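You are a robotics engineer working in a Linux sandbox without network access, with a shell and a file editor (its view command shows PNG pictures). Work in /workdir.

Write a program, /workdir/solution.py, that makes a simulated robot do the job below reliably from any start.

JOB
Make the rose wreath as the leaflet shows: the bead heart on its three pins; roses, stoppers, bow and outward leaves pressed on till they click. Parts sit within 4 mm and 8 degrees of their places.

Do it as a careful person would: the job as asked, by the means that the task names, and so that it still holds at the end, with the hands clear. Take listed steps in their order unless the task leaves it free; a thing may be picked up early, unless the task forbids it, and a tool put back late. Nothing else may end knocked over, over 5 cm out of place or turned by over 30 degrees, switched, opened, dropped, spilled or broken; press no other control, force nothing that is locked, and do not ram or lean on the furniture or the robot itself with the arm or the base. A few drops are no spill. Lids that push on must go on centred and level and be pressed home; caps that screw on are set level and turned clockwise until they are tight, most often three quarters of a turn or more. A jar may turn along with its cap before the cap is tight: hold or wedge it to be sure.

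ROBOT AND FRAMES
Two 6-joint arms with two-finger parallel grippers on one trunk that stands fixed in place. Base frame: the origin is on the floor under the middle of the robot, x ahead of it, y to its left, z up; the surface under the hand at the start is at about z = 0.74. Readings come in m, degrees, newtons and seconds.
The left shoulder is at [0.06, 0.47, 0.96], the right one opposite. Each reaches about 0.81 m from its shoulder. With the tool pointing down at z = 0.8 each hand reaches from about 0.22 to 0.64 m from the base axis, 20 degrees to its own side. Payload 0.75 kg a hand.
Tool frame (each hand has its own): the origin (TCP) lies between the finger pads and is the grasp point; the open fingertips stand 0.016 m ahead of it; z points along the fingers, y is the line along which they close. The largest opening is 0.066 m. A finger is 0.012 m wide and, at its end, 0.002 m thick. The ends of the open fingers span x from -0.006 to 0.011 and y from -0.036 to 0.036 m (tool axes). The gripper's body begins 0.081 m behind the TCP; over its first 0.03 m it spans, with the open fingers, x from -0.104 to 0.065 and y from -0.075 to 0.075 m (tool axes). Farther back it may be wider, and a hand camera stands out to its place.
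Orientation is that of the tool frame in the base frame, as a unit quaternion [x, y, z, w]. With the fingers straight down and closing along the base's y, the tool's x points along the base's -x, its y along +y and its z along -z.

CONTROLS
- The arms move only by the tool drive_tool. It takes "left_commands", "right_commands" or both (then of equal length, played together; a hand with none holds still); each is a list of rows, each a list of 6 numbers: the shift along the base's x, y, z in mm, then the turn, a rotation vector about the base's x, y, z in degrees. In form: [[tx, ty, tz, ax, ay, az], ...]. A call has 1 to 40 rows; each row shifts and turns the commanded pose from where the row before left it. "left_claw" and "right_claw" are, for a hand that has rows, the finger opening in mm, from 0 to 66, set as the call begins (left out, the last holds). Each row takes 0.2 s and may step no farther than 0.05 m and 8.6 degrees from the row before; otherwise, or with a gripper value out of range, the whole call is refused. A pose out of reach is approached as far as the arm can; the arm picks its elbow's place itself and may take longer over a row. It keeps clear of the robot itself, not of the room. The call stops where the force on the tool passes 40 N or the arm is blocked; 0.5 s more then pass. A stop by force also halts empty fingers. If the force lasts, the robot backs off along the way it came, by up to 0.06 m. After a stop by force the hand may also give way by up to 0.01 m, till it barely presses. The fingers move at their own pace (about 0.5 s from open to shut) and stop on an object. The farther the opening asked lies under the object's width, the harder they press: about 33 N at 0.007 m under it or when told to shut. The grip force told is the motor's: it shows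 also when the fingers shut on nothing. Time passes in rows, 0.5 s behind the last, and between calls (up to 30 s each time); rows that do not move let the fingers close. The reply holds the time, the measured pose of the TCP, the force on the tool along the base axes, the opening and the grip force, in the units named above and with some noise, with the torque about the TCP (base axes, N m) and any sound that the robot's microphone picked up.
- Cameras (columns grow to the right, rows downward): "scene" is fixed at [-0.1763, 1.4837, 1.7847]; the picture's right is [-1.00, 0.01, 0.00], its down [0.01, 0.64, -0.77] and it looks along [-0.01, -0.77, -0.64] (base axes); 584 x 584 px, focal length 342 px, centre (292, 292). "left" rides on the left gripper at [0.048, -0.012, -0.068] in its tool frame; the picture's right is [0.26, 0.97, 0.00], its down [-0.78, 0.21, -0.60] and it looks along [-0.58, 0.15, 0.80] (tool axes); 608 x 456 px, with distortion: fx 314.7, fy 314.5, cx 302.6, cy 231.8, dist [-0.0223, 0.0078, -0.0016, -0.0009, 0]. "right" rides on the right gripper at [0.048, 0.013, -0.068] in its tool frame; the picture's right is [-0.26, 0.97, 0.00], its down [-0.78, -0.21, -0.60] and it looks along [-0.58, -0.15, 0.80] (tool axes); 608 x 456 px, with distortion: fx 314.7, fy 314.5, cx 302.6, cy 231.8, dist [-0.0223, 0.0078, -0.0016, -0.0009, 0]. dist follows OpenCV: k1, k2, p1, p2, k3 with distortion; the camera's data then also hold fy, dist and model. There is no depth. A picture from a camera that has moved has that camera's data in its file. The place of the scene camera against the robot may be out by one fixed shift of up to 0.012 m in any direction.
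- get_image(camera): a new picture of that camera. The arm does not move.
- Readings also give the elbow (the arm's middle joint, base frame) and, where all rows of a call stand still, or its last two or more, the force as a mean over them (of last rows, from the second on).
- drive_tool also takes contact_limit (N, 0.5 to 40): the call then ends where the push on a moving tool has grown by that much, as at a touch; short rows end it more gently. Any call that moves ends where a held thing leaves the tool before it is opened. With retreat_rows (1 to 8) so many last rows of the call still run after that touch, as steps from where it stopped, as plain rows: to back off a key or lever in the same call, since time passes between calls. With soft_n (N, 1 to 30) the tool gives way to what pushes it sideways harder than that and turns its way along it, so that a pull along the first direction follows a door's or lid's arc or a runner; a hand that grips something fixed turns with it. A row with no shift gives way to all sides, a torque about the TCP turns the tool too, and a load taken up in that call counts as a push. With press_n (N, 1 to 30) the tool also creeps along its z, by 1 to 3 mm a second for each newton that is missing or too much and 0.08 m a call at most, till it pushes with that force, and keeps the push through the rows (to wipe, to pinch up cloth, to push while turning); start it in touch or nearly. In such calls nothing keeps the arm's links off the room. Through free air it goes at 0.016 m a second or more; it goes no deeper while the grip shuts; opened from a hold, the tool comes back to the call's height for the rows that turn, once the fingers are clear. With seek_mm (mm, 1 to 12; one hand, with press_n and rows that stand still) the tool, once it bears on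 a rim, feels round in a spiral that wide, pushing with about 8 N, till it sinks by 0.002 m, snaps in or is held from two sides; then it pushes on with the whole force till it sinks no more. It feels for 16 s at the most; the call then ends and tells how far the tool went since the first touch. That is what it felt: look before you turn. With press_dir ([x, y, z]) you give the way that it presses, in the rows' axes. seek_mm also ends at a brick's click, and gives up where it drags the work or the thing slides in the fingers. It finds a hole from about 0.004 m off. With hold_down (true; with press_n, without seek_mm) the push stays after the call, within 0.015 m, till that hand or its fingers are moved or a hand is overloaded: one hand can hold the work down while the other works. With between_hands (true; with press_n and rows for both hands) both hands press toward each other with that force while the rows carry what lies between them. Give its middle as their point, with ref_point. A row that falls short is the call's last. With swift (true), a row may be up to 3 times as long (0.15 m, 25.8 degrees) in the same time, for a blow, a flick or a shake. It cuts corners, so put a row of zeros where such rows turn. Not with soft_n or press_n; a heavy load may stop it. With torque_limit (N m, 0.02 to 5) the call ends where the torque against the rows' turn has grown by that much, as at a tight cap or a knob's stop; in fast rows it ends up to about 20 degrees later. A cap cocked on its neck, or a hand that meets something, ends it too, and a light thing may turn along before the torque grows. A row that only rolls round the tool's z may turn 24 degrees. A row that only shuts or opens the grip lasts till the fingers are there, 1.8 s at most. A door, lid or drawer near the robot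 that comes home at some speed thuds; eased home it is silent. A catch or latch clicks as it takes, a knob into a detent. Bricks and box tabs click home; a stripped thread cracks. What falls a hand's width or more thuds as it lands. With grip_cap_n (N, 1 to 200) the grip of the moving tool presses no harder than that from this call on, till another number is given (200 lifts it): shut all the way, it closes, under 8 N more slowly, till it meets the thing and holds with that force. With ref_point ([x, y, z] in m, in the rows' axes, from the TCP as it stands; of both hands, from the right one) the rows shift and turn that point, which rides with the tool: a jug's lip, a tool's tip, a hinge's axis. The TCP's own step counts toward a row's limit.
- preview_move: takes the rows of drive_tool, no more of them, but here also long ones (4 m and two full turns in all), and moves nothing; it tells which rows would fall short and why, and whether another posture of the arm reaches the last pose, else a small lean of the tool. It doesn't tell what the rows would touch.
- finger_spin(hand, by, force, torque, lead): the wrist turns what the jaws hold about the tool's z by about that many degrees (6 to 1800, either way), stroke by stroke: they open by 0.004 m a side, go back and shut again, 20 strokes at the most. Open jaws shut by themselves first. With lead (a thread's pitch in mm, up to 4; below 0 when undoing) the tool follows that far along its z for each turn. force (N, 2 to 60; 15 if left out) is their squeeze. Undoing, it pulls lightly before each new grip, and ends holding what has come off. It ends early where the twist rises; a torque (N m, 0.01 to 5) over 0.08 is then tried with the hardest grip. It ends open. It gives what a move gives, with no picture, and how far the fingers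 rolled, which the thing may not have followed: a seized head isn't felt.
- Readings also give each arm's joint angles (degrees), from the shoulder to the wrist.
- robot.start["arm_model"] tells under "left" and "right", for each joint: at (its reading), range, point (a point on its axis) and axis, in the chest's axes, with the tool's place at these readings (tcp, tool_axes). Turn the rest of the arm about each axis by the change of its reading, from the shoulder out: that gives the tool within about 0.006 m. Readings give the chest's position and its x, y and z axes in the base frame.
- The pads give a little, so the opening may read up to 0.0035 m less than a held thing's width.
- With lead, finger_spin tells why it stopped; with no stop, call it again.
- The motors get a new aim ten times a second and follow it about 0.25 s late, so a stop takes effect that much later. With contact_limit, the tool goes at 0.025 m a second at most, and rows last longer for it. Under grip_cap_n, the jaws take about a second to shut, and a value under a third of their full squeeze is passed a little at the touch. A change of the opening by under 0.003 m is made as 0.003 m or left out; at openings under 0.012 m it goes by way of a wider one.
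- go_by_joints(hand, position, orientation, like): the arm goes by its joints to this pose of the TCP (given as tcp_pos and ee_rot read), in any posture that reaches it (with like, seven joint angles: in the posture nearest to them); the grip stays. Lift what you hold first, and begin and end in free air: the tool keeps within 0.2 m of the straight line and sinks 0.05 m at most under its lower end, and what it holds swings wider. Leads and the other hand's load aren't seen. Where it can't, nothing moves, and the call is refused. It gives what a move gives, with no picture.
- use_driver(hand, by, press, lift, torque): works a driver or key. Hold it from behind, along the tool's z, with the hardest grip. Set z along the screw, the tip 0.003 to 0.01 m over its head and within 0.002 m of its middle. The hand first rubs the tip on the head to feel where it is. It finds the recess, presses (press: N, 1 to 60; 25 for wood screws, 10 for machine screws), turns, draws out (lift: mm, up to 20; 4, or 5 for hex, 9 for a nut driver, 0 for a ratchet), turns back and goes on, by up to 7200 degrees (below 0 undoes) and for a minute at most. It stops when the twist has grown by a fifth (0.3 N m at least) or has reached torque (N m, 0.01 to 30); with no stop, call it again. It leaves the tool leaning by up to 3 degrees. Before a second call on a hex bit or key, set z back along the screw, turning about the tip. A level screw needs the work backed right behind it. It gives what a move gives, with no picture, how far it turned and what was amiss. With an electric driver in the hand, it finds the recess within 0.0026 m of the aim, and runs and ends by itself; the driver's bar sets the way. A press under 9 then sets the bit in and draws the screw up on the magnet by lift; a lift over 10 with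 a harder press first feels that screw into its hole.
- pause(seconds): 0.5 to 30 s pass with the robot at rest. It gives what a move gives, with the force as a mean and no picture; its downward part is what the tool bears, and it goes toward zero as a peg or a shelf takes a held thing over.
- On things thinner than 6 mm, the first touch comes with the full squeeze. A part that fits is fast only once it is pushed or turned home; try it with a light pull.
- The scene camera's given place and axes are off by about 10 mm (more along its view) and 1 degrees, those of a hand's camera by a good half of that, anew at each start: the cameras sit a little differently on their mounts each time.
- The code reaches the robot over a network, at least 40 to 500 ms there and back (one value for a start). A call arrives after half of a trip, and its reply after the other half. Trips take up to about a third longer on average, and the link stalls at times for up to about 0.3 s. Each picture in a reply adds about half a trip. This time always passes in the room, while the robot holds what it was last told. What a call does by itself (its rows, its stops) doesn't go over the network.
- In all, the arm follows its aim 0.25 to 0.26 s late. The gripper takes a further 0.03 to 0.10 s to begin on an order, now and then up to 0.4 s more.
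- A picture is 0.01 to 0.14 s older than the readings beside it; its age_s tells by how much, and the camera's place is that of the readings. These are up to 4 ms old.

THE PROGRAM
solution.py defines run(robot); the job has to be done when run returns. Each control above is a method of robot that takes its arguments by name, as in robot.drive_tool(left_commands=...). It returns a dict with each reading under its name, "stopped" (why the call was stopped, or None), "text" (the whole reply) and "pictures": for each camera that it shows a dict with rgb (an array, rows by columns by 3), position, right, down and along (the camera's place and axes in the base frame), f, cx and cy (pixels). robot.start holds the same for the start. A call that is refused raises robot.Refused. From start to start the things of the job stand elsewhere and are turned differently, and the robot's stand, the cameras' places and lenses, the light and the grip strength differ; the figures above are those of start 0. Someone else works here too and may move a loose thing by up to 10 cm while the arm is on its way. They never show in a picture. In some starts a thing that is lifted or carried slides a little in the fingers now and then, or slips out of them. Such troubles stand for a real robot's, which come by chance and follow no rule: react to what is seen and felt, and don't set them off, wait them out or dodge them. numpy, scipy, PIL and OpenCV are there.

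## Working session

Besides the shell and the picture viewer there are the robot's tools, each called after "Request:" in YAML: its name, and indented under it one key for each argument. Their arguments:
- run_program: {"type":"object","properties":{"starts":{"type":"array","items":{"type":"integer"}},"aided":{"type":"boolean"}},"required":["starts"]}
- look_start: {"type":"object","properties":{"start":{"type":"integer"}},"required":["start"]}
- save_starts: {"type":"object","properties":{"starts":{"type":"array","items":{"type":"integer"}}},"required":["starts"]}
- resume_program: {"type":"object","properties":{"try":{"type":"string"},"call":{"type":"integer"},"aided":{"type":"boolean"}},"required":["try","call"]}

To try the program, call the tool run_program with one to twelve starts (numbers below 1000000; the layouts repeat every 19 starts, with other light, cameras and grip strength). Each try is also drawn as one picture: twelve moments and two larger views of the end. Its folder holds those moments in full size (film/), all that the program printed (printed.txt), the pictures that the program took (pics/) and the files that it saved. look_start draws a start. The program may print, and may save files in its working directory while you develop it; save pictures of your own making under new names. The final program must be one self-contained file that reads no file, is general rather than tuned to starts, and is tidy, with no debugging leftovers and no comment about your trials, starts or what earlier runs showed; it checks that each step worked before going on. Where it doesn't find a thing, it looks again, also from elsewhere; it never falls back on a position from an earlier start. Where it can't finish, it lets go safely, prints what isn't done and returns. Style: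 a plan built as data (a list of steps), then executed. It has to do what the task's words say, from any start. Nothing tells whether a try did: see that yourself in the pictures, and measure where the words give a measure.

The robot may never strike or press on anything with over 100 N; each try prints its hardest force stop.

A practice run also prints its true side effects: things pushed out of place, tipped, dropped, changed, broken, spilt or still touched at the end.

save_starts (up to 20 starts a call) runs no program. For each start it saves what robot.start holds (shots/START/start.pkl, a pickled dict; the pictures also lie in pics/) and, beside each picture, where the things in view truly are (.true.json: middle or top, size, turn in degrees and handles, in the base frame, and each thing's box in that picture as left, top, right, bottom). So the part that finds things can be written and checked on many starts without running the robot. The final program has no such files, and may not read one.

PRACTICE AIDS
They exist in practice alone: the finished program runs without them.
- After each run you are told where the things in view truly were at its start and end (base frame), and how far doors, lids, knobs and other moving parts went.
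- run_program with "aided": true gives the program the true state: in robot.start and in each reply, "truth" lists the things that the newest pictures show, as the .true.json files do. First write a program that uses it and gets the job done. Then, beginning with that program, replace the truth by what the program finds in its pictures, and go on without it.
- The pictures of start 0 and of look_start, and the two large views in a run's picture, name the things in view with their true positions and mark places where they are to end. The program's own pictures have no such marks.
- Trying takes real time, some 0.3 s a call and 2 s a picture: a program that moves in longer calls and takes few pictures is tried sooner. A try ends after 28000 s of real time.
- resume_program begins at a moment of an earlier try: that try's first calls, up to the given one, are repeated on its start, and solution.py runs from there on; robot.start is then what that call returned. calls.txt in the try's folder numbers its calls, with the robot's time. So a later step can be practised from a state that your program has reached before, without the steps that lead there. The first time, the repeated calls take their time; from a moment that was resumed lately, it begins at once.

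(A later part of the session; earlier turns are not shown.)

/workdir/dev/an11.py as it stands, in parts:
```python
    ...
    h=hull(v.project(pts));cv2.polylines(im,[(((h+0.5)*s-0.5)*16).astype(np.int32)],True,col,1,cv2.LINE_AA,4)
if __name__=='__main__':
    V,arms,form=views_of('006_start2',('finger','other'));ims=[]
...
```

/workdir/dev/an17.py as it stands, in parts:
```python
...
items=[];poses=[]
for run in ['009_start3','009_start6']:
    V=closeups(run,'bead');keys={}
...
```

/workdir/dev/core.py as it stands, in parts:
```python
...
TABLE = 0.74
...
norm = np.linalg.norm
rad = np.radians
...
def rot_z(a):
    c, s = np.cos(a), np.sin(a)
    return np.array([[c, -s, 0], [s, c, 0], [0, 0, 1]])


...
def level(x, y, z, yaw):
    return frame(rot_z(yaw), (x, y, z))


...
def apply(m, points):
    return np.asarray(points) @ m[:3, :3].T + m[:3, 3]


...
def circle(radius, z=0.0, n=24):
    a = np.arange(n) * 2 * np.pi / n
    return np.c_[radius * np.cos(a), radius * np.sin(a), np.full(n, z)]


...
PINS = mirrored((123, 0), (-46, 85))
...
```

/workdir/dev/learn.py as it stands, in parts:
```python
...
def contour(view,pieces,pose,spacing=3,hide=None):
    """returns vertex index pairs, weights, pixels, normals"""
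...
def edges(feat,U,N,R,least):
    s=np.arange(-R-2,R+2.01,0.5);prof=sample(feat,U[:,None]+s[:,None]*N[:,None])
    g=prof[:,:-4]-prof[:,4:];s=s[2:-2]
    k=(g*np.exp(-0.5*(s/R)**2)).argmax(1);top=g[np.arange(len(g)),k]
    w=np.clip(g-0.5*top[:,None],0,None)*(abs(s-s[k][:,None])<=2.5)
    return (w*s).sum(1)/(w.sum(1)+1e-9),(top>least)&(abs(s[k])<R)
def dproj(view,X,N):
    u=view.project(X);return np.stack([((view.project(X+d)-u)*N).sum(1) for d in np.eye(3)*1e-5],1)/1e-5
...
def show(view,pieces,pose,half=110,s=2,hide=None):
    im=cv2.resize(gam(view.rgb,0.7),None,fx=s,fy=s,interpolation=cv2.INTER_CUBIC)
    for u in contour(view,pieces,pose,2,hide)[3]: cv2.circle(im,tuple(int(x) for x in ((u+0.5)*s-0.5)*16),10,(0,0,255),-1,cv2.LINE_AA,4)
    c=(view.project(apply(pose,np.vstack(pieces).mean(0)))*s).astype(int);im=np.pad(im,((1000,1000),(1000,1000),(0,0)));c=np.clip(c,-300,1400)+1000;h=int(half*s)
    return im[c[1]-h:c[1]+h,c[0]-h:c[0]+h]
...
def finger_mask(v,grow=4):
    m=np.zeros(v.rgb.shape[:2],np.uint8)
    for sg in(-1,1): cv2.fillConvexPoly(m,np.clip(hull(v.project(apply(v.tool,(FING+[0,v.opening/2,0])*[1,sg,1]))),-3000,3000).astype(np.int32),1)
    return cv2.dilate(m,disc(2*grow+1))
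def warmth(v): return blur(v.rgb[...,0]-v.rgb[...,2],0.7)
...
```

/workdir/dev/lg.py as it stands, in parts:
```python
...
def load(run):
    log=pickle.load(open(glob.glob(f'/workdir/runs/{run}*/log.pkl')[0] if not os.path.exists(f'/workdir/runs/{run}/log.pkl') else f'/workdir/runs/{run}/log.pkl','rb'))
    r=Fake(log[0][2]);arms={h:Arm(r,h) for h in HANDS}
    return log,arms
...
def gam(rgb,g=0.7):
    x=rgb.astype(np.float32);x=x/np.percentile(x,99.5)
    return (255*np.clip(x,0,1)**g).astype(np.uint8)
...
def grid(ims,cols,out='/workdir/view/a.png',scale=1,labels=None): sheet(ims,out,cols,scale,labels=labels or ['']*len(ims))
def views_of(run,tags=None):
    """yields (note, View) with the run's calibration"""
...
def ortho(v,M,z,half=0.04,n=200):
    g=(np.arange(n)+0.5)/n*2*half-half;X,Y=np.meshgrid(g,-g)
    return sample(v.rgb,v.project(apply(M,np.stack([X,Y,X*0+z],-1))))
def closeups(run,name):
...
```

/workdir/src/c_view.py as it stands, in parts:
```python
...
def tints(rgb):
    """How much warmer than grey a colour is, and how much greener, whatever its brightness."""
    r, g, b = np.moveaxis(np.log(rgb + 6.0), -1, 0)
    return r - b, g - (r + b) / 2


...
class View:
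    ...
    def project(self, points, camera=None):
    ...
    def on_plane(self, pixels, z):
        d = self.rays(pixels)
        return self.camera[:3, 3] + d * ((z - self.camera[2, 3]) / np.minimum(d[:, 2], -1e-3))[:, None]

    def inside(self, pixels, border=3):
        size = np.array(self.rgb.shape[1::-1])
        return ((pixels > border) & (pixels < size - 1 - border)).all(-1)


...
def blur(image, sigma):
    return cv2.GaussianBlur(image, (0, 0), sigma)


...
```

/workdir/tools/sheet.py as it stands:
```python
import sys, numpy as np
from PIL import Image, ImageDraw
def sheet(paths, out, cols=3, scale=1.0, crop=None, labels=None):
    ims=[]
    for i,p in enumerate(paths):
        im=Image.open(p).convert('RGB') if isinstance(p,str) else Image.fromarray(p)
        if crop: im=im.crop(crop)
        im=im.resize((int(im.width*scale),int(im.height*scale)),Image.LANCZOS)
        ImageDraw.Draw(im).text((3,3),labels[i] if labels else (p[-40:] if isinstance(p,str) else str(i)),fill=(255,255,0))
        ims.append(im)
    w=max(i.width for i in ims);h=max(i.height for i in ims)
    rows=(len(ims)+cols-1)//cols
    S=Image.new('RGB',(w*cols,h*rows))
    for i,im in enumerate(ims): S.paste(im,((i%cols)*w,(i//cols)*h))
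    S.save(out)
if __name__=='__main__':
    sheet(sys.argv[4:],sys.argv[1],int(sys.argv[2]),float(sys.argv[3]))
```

View /workdir/view/a.png

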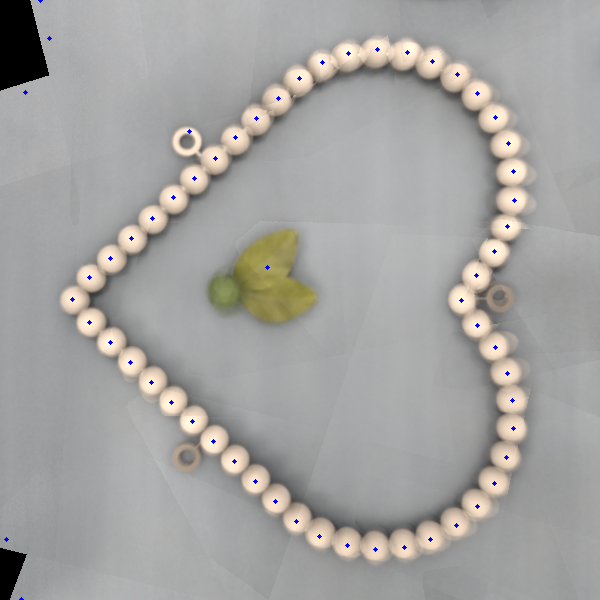

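```bash
cd /workdir/dev; cat > an18.py <<'E'
from learn import *
def feat(v): return blur(v.rgb[...,0]*1.0-0.6*v.rgb[...,2],0.7)
items=[];poses=[]
for run in ['009_start3','009_start6']:
    V=closeups(run,'bead');keys={}
    for v in V:
        k=tuple(v.t['centre'])
        if k not in keys: keys[k]=len(poses);poses.append(v.part@level(0,0,0,np.pi/2)@level(-0.015,0,0,0))
        items.append((v,feat(v),finger_mask(v),keys[k]))
H=np.array([[-109,0],[-100,12],[-89,22.5],[-78,33],[-67,43.5],[-56,55],[-44.5,65],[-33.5,75],[-22.5,86.5],[-11.5,97],[0,107],[11,118],[23,126.5],[37.5,131],[52.5,133.5],[68.5,132],[82.5,127.5],[95.5,120],[107,110],[116,97.5],[122.5,83.5],[126,69],[125.5,53.5],[123,39],[116,25.5],[106.5,13.5],[98,0]])/1e3+[0.004,0]
i=np.arange(80)+0.5;z=1-2*i/80;S=np.c_[np.sqrt(1-z*z)*np.cos(i*2.39996),np.sqrt(1-z*z)*np.sin(i*2.39996),z]
idx=[(k,1) for k in range(27)]+[(k,-1) for k in range(1,26)]
pieces=[S*0.0075+[H[k,0],s*H[k,1],0.0075] for k,s in idx]
B=np.zeros((52,80,3,56))
for j,(k,s) in enumerate(idx):
    B[j,:,0,2*k]=1;B[j,:,1,2*k+1]=s*(0<k<26);B[j,:,:,54]=S;B[j,:,2,55]=1
B=B.reshape(-1,56)
import learn as Lm
def learn2(items,pieces,poses,Rs,B):
    sizes=np.cumsum([len(p) for p in pieces])[:-1];V=np.vstack(pieces);Bv=B.reshape(len(V),3,-1);poses=list(poses)
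    for R in Rs:
        J=[];r=[];pieces=np.split(V,sizes);D=[]
        for view,f,h,k in items:
            M=poses[k];A,Bb,T,U,N=contour(view,pieces,M,3,h)
            if len(U)<5: continue
            d,ok=edges(f,U,N,R,4);A,Bb,T,U,N,d=[x[ok] for x in(A,Bb,T,U,N,d)]
            X=V[A]*(1-T[:,None])+V[Bb]*T[:,None];G=dproj(view,apply(M,X),N)@M[:3,:3];w=1/np.sqrt(1+(d/(0.25*R+0.3))**2)
            Jp=np.zeros((len(d),3*len(poses)));Jp[:,3*k:3*k+3]=np.c_[G[:,0],G[:,1],(G[:,1]*X[:,0]-G[:,0]*X[:,1])/0.1]
            Js=np.einsum('nj,njp->np',G*(1-T[:,None]),Bv[A])+np.einsum('nj,njp->np',G*T[:,None],Bv[Bb])
            J.append(np.c_[Js,Jp]*w[:,None]);r.append(d*w);D.append(d)
        J=np.vstack(J);r=np.concatenate(r);D=np.concatenate(D);n=B.shape[1]
        x=np.linalg.solve(J.T@J+np.diag(np.r_[np.full(n,2000.),np.full(3*len(poses),POSED)]**2),J.T@r)
        V=V+Bv@x[:n];poses=[p@level(*x[n+3*k:n+3*k+2],0,x[n+3*k+2]/0.1) for k,p in enumerate(poses)]
    print(len(D),np.median(abs(D)),np.percentile(abs(D),90))
    return np.split(V,sizes),poses
POSED=200.
if __name__=='__main__':
    pieces,poses=learn2(items,pieces,poses,[6,4,3,3,2,2,2],B)
    C=np.array([p.mean(0) for p in pieces]);print((C[:27,:2]*1e3).round(1).tolist(),C[0,2],norm(pieces[0]-C[0],axis=1).mean())
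    pickle.dump((pieces,poses),open('beads1.pkl','wb'))
    ims=[]
    for pin in PINS:
        for v,f,h,k in items:
            u=v.project(apply(poses[k],[*pin,0.003]))
            if v.inside(u,30) and not h[int(u[1]),int(u[0])] and norm(v.camera[:3,3]-apply(poses[k],[*pin,0]))<0.2:
                im=gam(ortho(v,poses[k]@level(*pin,0,0),0.003,0.02,200));cv2.circle(im,(100,100),20,(0,255,0));cv2.circle(im,(100,100),40,(0,255,0));ims.append(im)
    grid(ims[:14],7)
E
time python3 an18.py
```

```text
8775 0.39888435618474377 1.0391973348594197
[[-103.0, 0.0], [-94.3, 11.7], [-83.4, 22.2], [-72.6, 32.6], [-61.8, 42.9], [-50.9, 53.4], [-40.0, 63.8], [-29.1, 74.2], [-18.2, 84.7], [-7.4, 95.0], [3.5, 105.5], [14.8, 115.5], [27.4, 123.5], [41.5, 128.5], [56.2, 130.7], [71.2, 129.6], [85.5, 125.2], [98.7, 118.1], [110.0, 108.1], [119.0, 96.2], [125.4, 82.7], [128.5, 68.0], [128.5, 53.1], [125.6, 38.2], [119.3, 24.5], [110.4, 12.5], [103.0, 0.0]] 0.00900937679249358 0.007219101473307796
real	0m1.952s
user	0m2.591s
sys	0m0.156s
```

View /workdir/view/a.png

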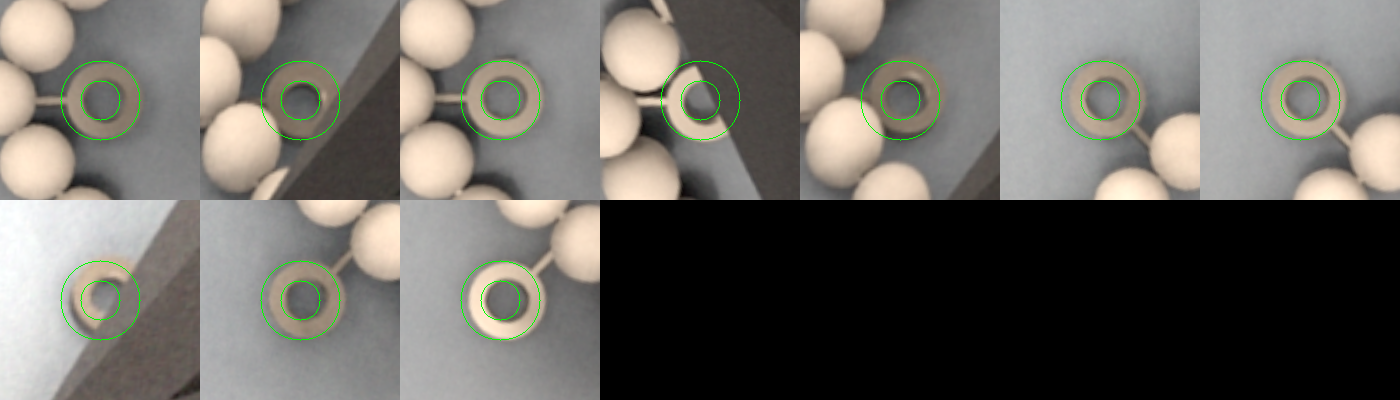

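```bash
cd /workdir/dev; cat > an19.py <<'E'
from learn import *
import an18
from an18 import learn2
items=[];poses=[]
for run in ['009_start3','009_start6','008_start2','007_start2']:
    V,arms,form=views_of(run)
    for v in V[:20]: items.append((v,warmth(v),finger_mask(v),len(poses)))
    poses.append(form)
O=np.array([(-139,0),(-134,11),(-90,54),(-45,97),(0,140),(20,155),(42,165),(66,169),(92,165),(117,153),(138,134),(153,110),(161,84),(162,58),(157,34),(146,10),(138,0)])/1e3
n=len(O);nrm=np.gradient(O,axis=0)[:,::-1]*[-1,1];nrm/=norm(nrm,axis=1)[:,None];nrm[0]=[-1,0]
def half(s): return np.vstack([np.c_[(O-d*nrm)*[1,s],np.full(n,z)] for d,z in[(0,0.008),(0.003,0.017)]])
pieces=[half(1),half(-1)]
B=np.zeros((2,2,n,3,2*n+3))
for a,s in enumerate((1,-1)):
    for l in range(2):
        for k in range(n):
            B[a,l,k,0,2*k]=1;B[a,l,k,1,2*k+1]=s*(0<k<n-1);B[a,l,k,2,2*n+l]=1;B[a,l,k,:2,2*n+2]=l*nrm[k]*[1,s]
an18.POSED=1e7
pieces,poses=learn2(items,pieces,poses,[12,10,8,6,4,3,3,3,3,3,3],B.reshape(-1,2*n+3))
print((pieces[0][:n]*1e3).round(1).tolist(),(pieces[0][n:]-pieces[0][:n])[[0,7]]*1e3)
pickle.dump(pieces,open('form1.pkl','wb'))
ims=[show(v,pieces,poses[k],230,1,h) for v,f,h,k in items[1:20:7]]
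# bow
items=[];poses=[]
def feat(v): return blur(v.rgb[...,0]-v.rgb[...,1],0.7)
for run in ['006_start2','006_start5','006_start15']:
    V,arms,form=views_of(run,('survey',));v=V[3];w,g=tints(blur(v.rgb,1))
    m=(g<-0.3)&(w>0.5)&(w<0.85);k,lab,st,c=cv2.connectedComponentsWithStats(m.astype(np.uint8));i=1+st[1:,4].argmax()
    p=v.on_plane(c[i],TABLE+0.006)[0];print(p)
    ims.append(gam(ortho(v,level(p[0],p[1],TABLE,0),0.006,0.06,460)))
grid(ims,3)
E
time python3 an19.py
```

```text
15945 0.45153142833386867 1.2681648119554947
[[-141.0, 0.0, 6.2], [-136.1, 7.2, 6.2], [-88.9, 51.9, 6.2], [-43.5, 96.0, 6.2], [5.5, 142.9, 6.2], [15.0, 151.4, 6.2], [34.1, 162.2, 6.2], [59.8, 168.4, 6.2], [89.7, 166.1, 6.2], [117.9, 154.0, 6.2], [138.9, 134.8, 6.2], [152.1, 112.9, 6.2], [159.1, 85.8, 6.2], [157.3, 56.8, 6.2], [150.4, 40.1, 6.2], [138.3, 11.0, 6.2], [133.7, 0.0, 6.2]] [[ 0.4853  0.     14.3879]
 [ 0.     -0.4853 14.3879]]
[ 0.2527 -0.0656  0.746 ]
[ 0.2874 -0.0392  0.746 ]
[ 0.2662 -0.0324  0.746 ]
real	0m4.684s
user	0m5.118s
sys	0m0.524s
```

View /workdir/view/a.png

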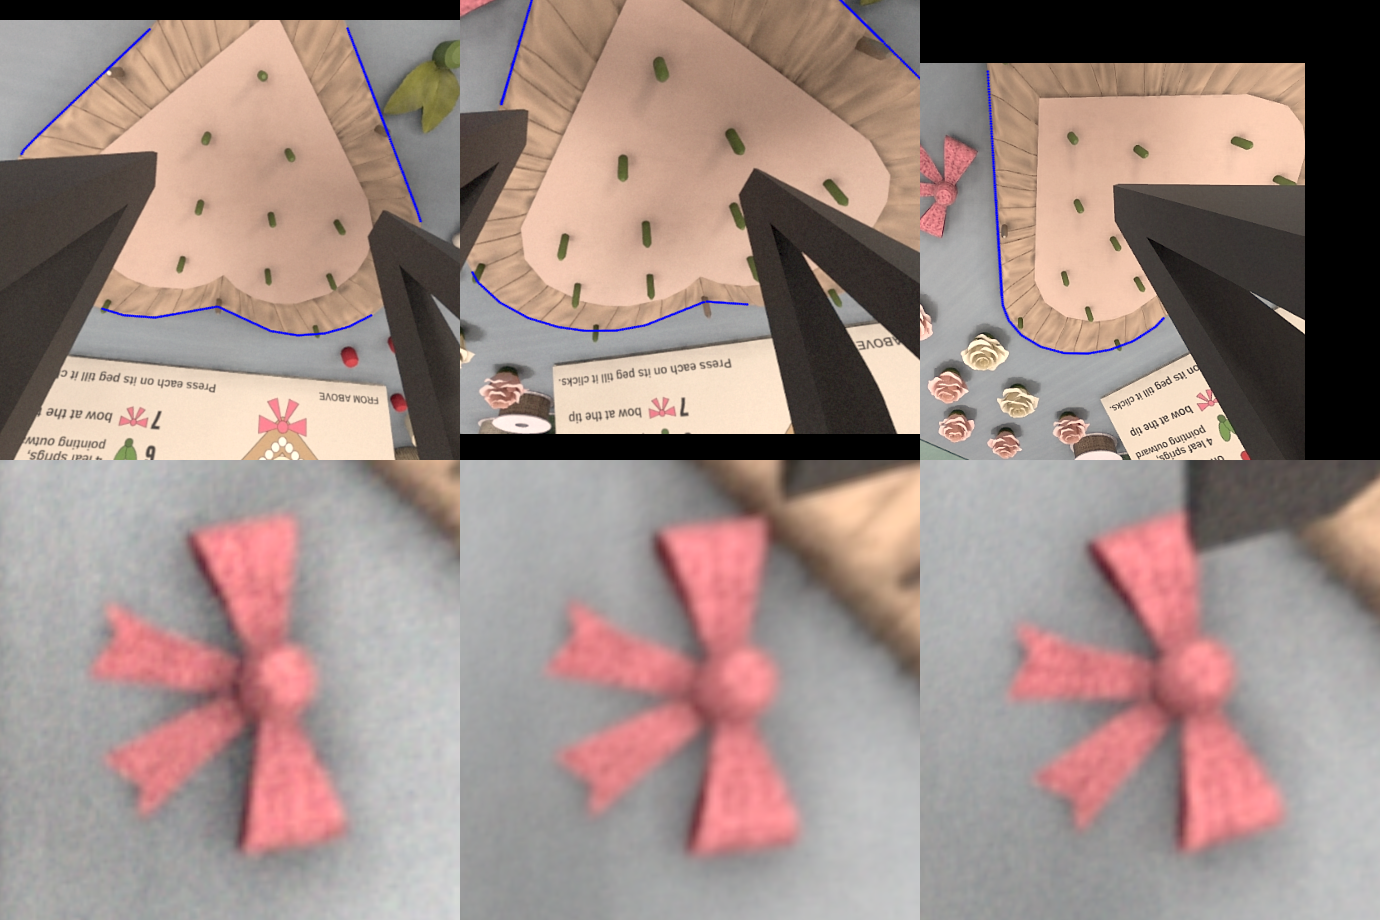

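```bash
cd /workdir/dev; cat > gen.py <<'E'
from lg import *
import textwrap
def txt(pieces,d=1):
    out=[]
    for p in pieces:
        out.append(', '.join(' '.join(f'{c:.{d}f}'.rstrip('0').rstrip('.') if '.' in f'{c:.{d}f}' else f'{c:.0f}' for c in q) for q in np.asarray(p)*1e3))
    return '\n'.join(textwrap.fill(o+';',116,initial_indent='    ',subsequent_indent='    ') for o in out)
if __name__=='__main__':
    pieces,_=pickle.load(open('rose1.pkl','rb'));print(txt([p[:-1]-[-0.00033,-0.00094,0] for p in pieces]))
    pieces,_=pickle.load(open('leaf1.pkl','rb'));print(txt([p@rot_z(rad(1.2)).T for p in pieces[1:]]))
    pieces,_=pickle.load(open('beads1.pkl','rb'));print(txt([np.array([p.mean(0)[:2] for p in pieces[:27]])+[0.0,0]-[0.0006,0]]))
    pieces=pickle.load(open('form1.pkl','rb'));print(txt([pieces[0][:17,:2]]))
E
python3 gen.py
```

```text
    19.1 18.9 21.9, 12 24.1 23.1, 6.7 28.9 21.8, 3 29.7 23, -1.2 28.1 25.3, -6.5 22.6 26.4;
    17.1 -20.1 26.6, 22.8 -16.5 24, 25.7 -14.2 24.2, 27.7 -11.2 26.4, 27.9 -7.3 27.3, 25 -1.4 26.8;
    -2.3 -20.9 28.4, 4.4 -20.9 34.9, 10.2 -23.8 28.1, 13.9 -23.1 27.9, 19 -18.9 26.2, 18.8 -14 27.7;
    -23.2 -1 26.9, -21.5 -7.2 29.3, -19.5 -12.2 29.1, -21.2 -15.7 20.3, -18.7 -18.5 22.9, -12 -20.9 22.2;
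    -6.1 24.7 29.9, -11.8 25.8 26.5, -16.4 24 24.7, -17.1 17.8 31, -21 13.6 26.9, -23.9 7.5 28.5;
    -20.1 14.8 27.1, -23.3 9.5 27.6, -24.4 5.4 30.7, -24.6 0.2 22.4, -22.3 -5.6 27.1, -20.9 -10.8 27.8;
    21.1 -10.6 32.8, 22.5 -8.9 33.8, 27 -0.8 29.6, 27.1 2.5 29.1, 25.3 5.7 29.4, 21.8 10.7 27.4;
    20.2 6 29.6, 22.2 9.7 27.8, 18.6 19.8 22.5, 17.4 18.4 27.1, 10.4 21.1 31.7, 6.8 21.6 30.6;
    -18.8 -14.7 27.2, -15.1 -21.1 29.3, -12.5 -23.5 31.4, -8.3 -24 32.1, -3.3 -22.5 33.4, 2.1 -20.6 32.2;
    -11.2 17.1 36.7, -16.6 17.1 32.2, -23.4 9.7 27.3, -24.8 3.1 30.9, -19.1 -1.2 33.5, -16.6 -6.6 32.6;
    -1.1 -17.8 35.5, 3.9 -21.4 33.6, 10.4 -22 32.8, 14.8 -16.9 36.8, 17.7 -11.7 36.5, 16.4 -6 35.8;
    11.5 17.8 37.7, 6.4 20.4 33.2, -0.6 21.7 32.8, -9.2 25.5 28.5, -11.5 19.5 33.8, -12.4 13.1 34.8;
    15.3 0.9 37, 10.9 11.5 37, 0.3 15.9 37, -10.3 11.5 37, -15.8 0.7 37.8, -13.8 -9.5 38.7, 0.3 -14 36.9, 10.9 -9.7
    37;
    4.8 2.6 4.5, 8.3 13.6 6.4, 13.7 20.8 9.5, 22.1 25 8, 31 25.3 6, 41.6 22.8 5.6, 47.6 19.2 3, 45.1 13.6 5.6, 37.9
    6.2 8.9, 29.6 1.1 11.5, 21.5 -2.5 6.3, 13.3 -2.8 6;
    4.4 -2.8 4.4, 13.4 3.1 5.9, 21.7 3.9 6, 32.4 3.9 9, 40.2 -3.1 5.8, 45.8 -12.1 5.3, 47.6 -19.3 2.9, 41.3 -21.7
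    5.8, 29.3 -21.4 9.5, 21.2 -19.4 8.1, 14.5 -16.1 6.6, 9 -11.1 4.2;
    -103.6 0, -94.9 11.7, -84 22.2, -73.2 32.6, -62.4 42.9, -51.5 53.4, -40.6 63.8, -29.7 74.2, -18.8 84.7, -8 95,
    2.9 105.5, 14.2 115.5, 26.8 123.5, 40.9 128.5, 55.6 130.7, 70.6 129.6, 84.9 125.2, 98.1 118.1, 109.4 108.1,
    118.4 96.2, 124.8 82.7, 127.9 68, 127.9 53.1, 125 38.2, 118.7 24.5, 109.8 12.5, 102.4 0;
    -141 0, -136.1 7.2, -88.9 51.9, -43.5 96, 5.5 142.9, 15 151.4, 34.1 162.2, 59.8 168.4, 89.7 166.1, 117.9 154,
    138.9 134.8, 152.1 112.9, 159.1 85.8, 157.3 56.8, 150.4 40.1, 138.3 11, 133.7 0;
```

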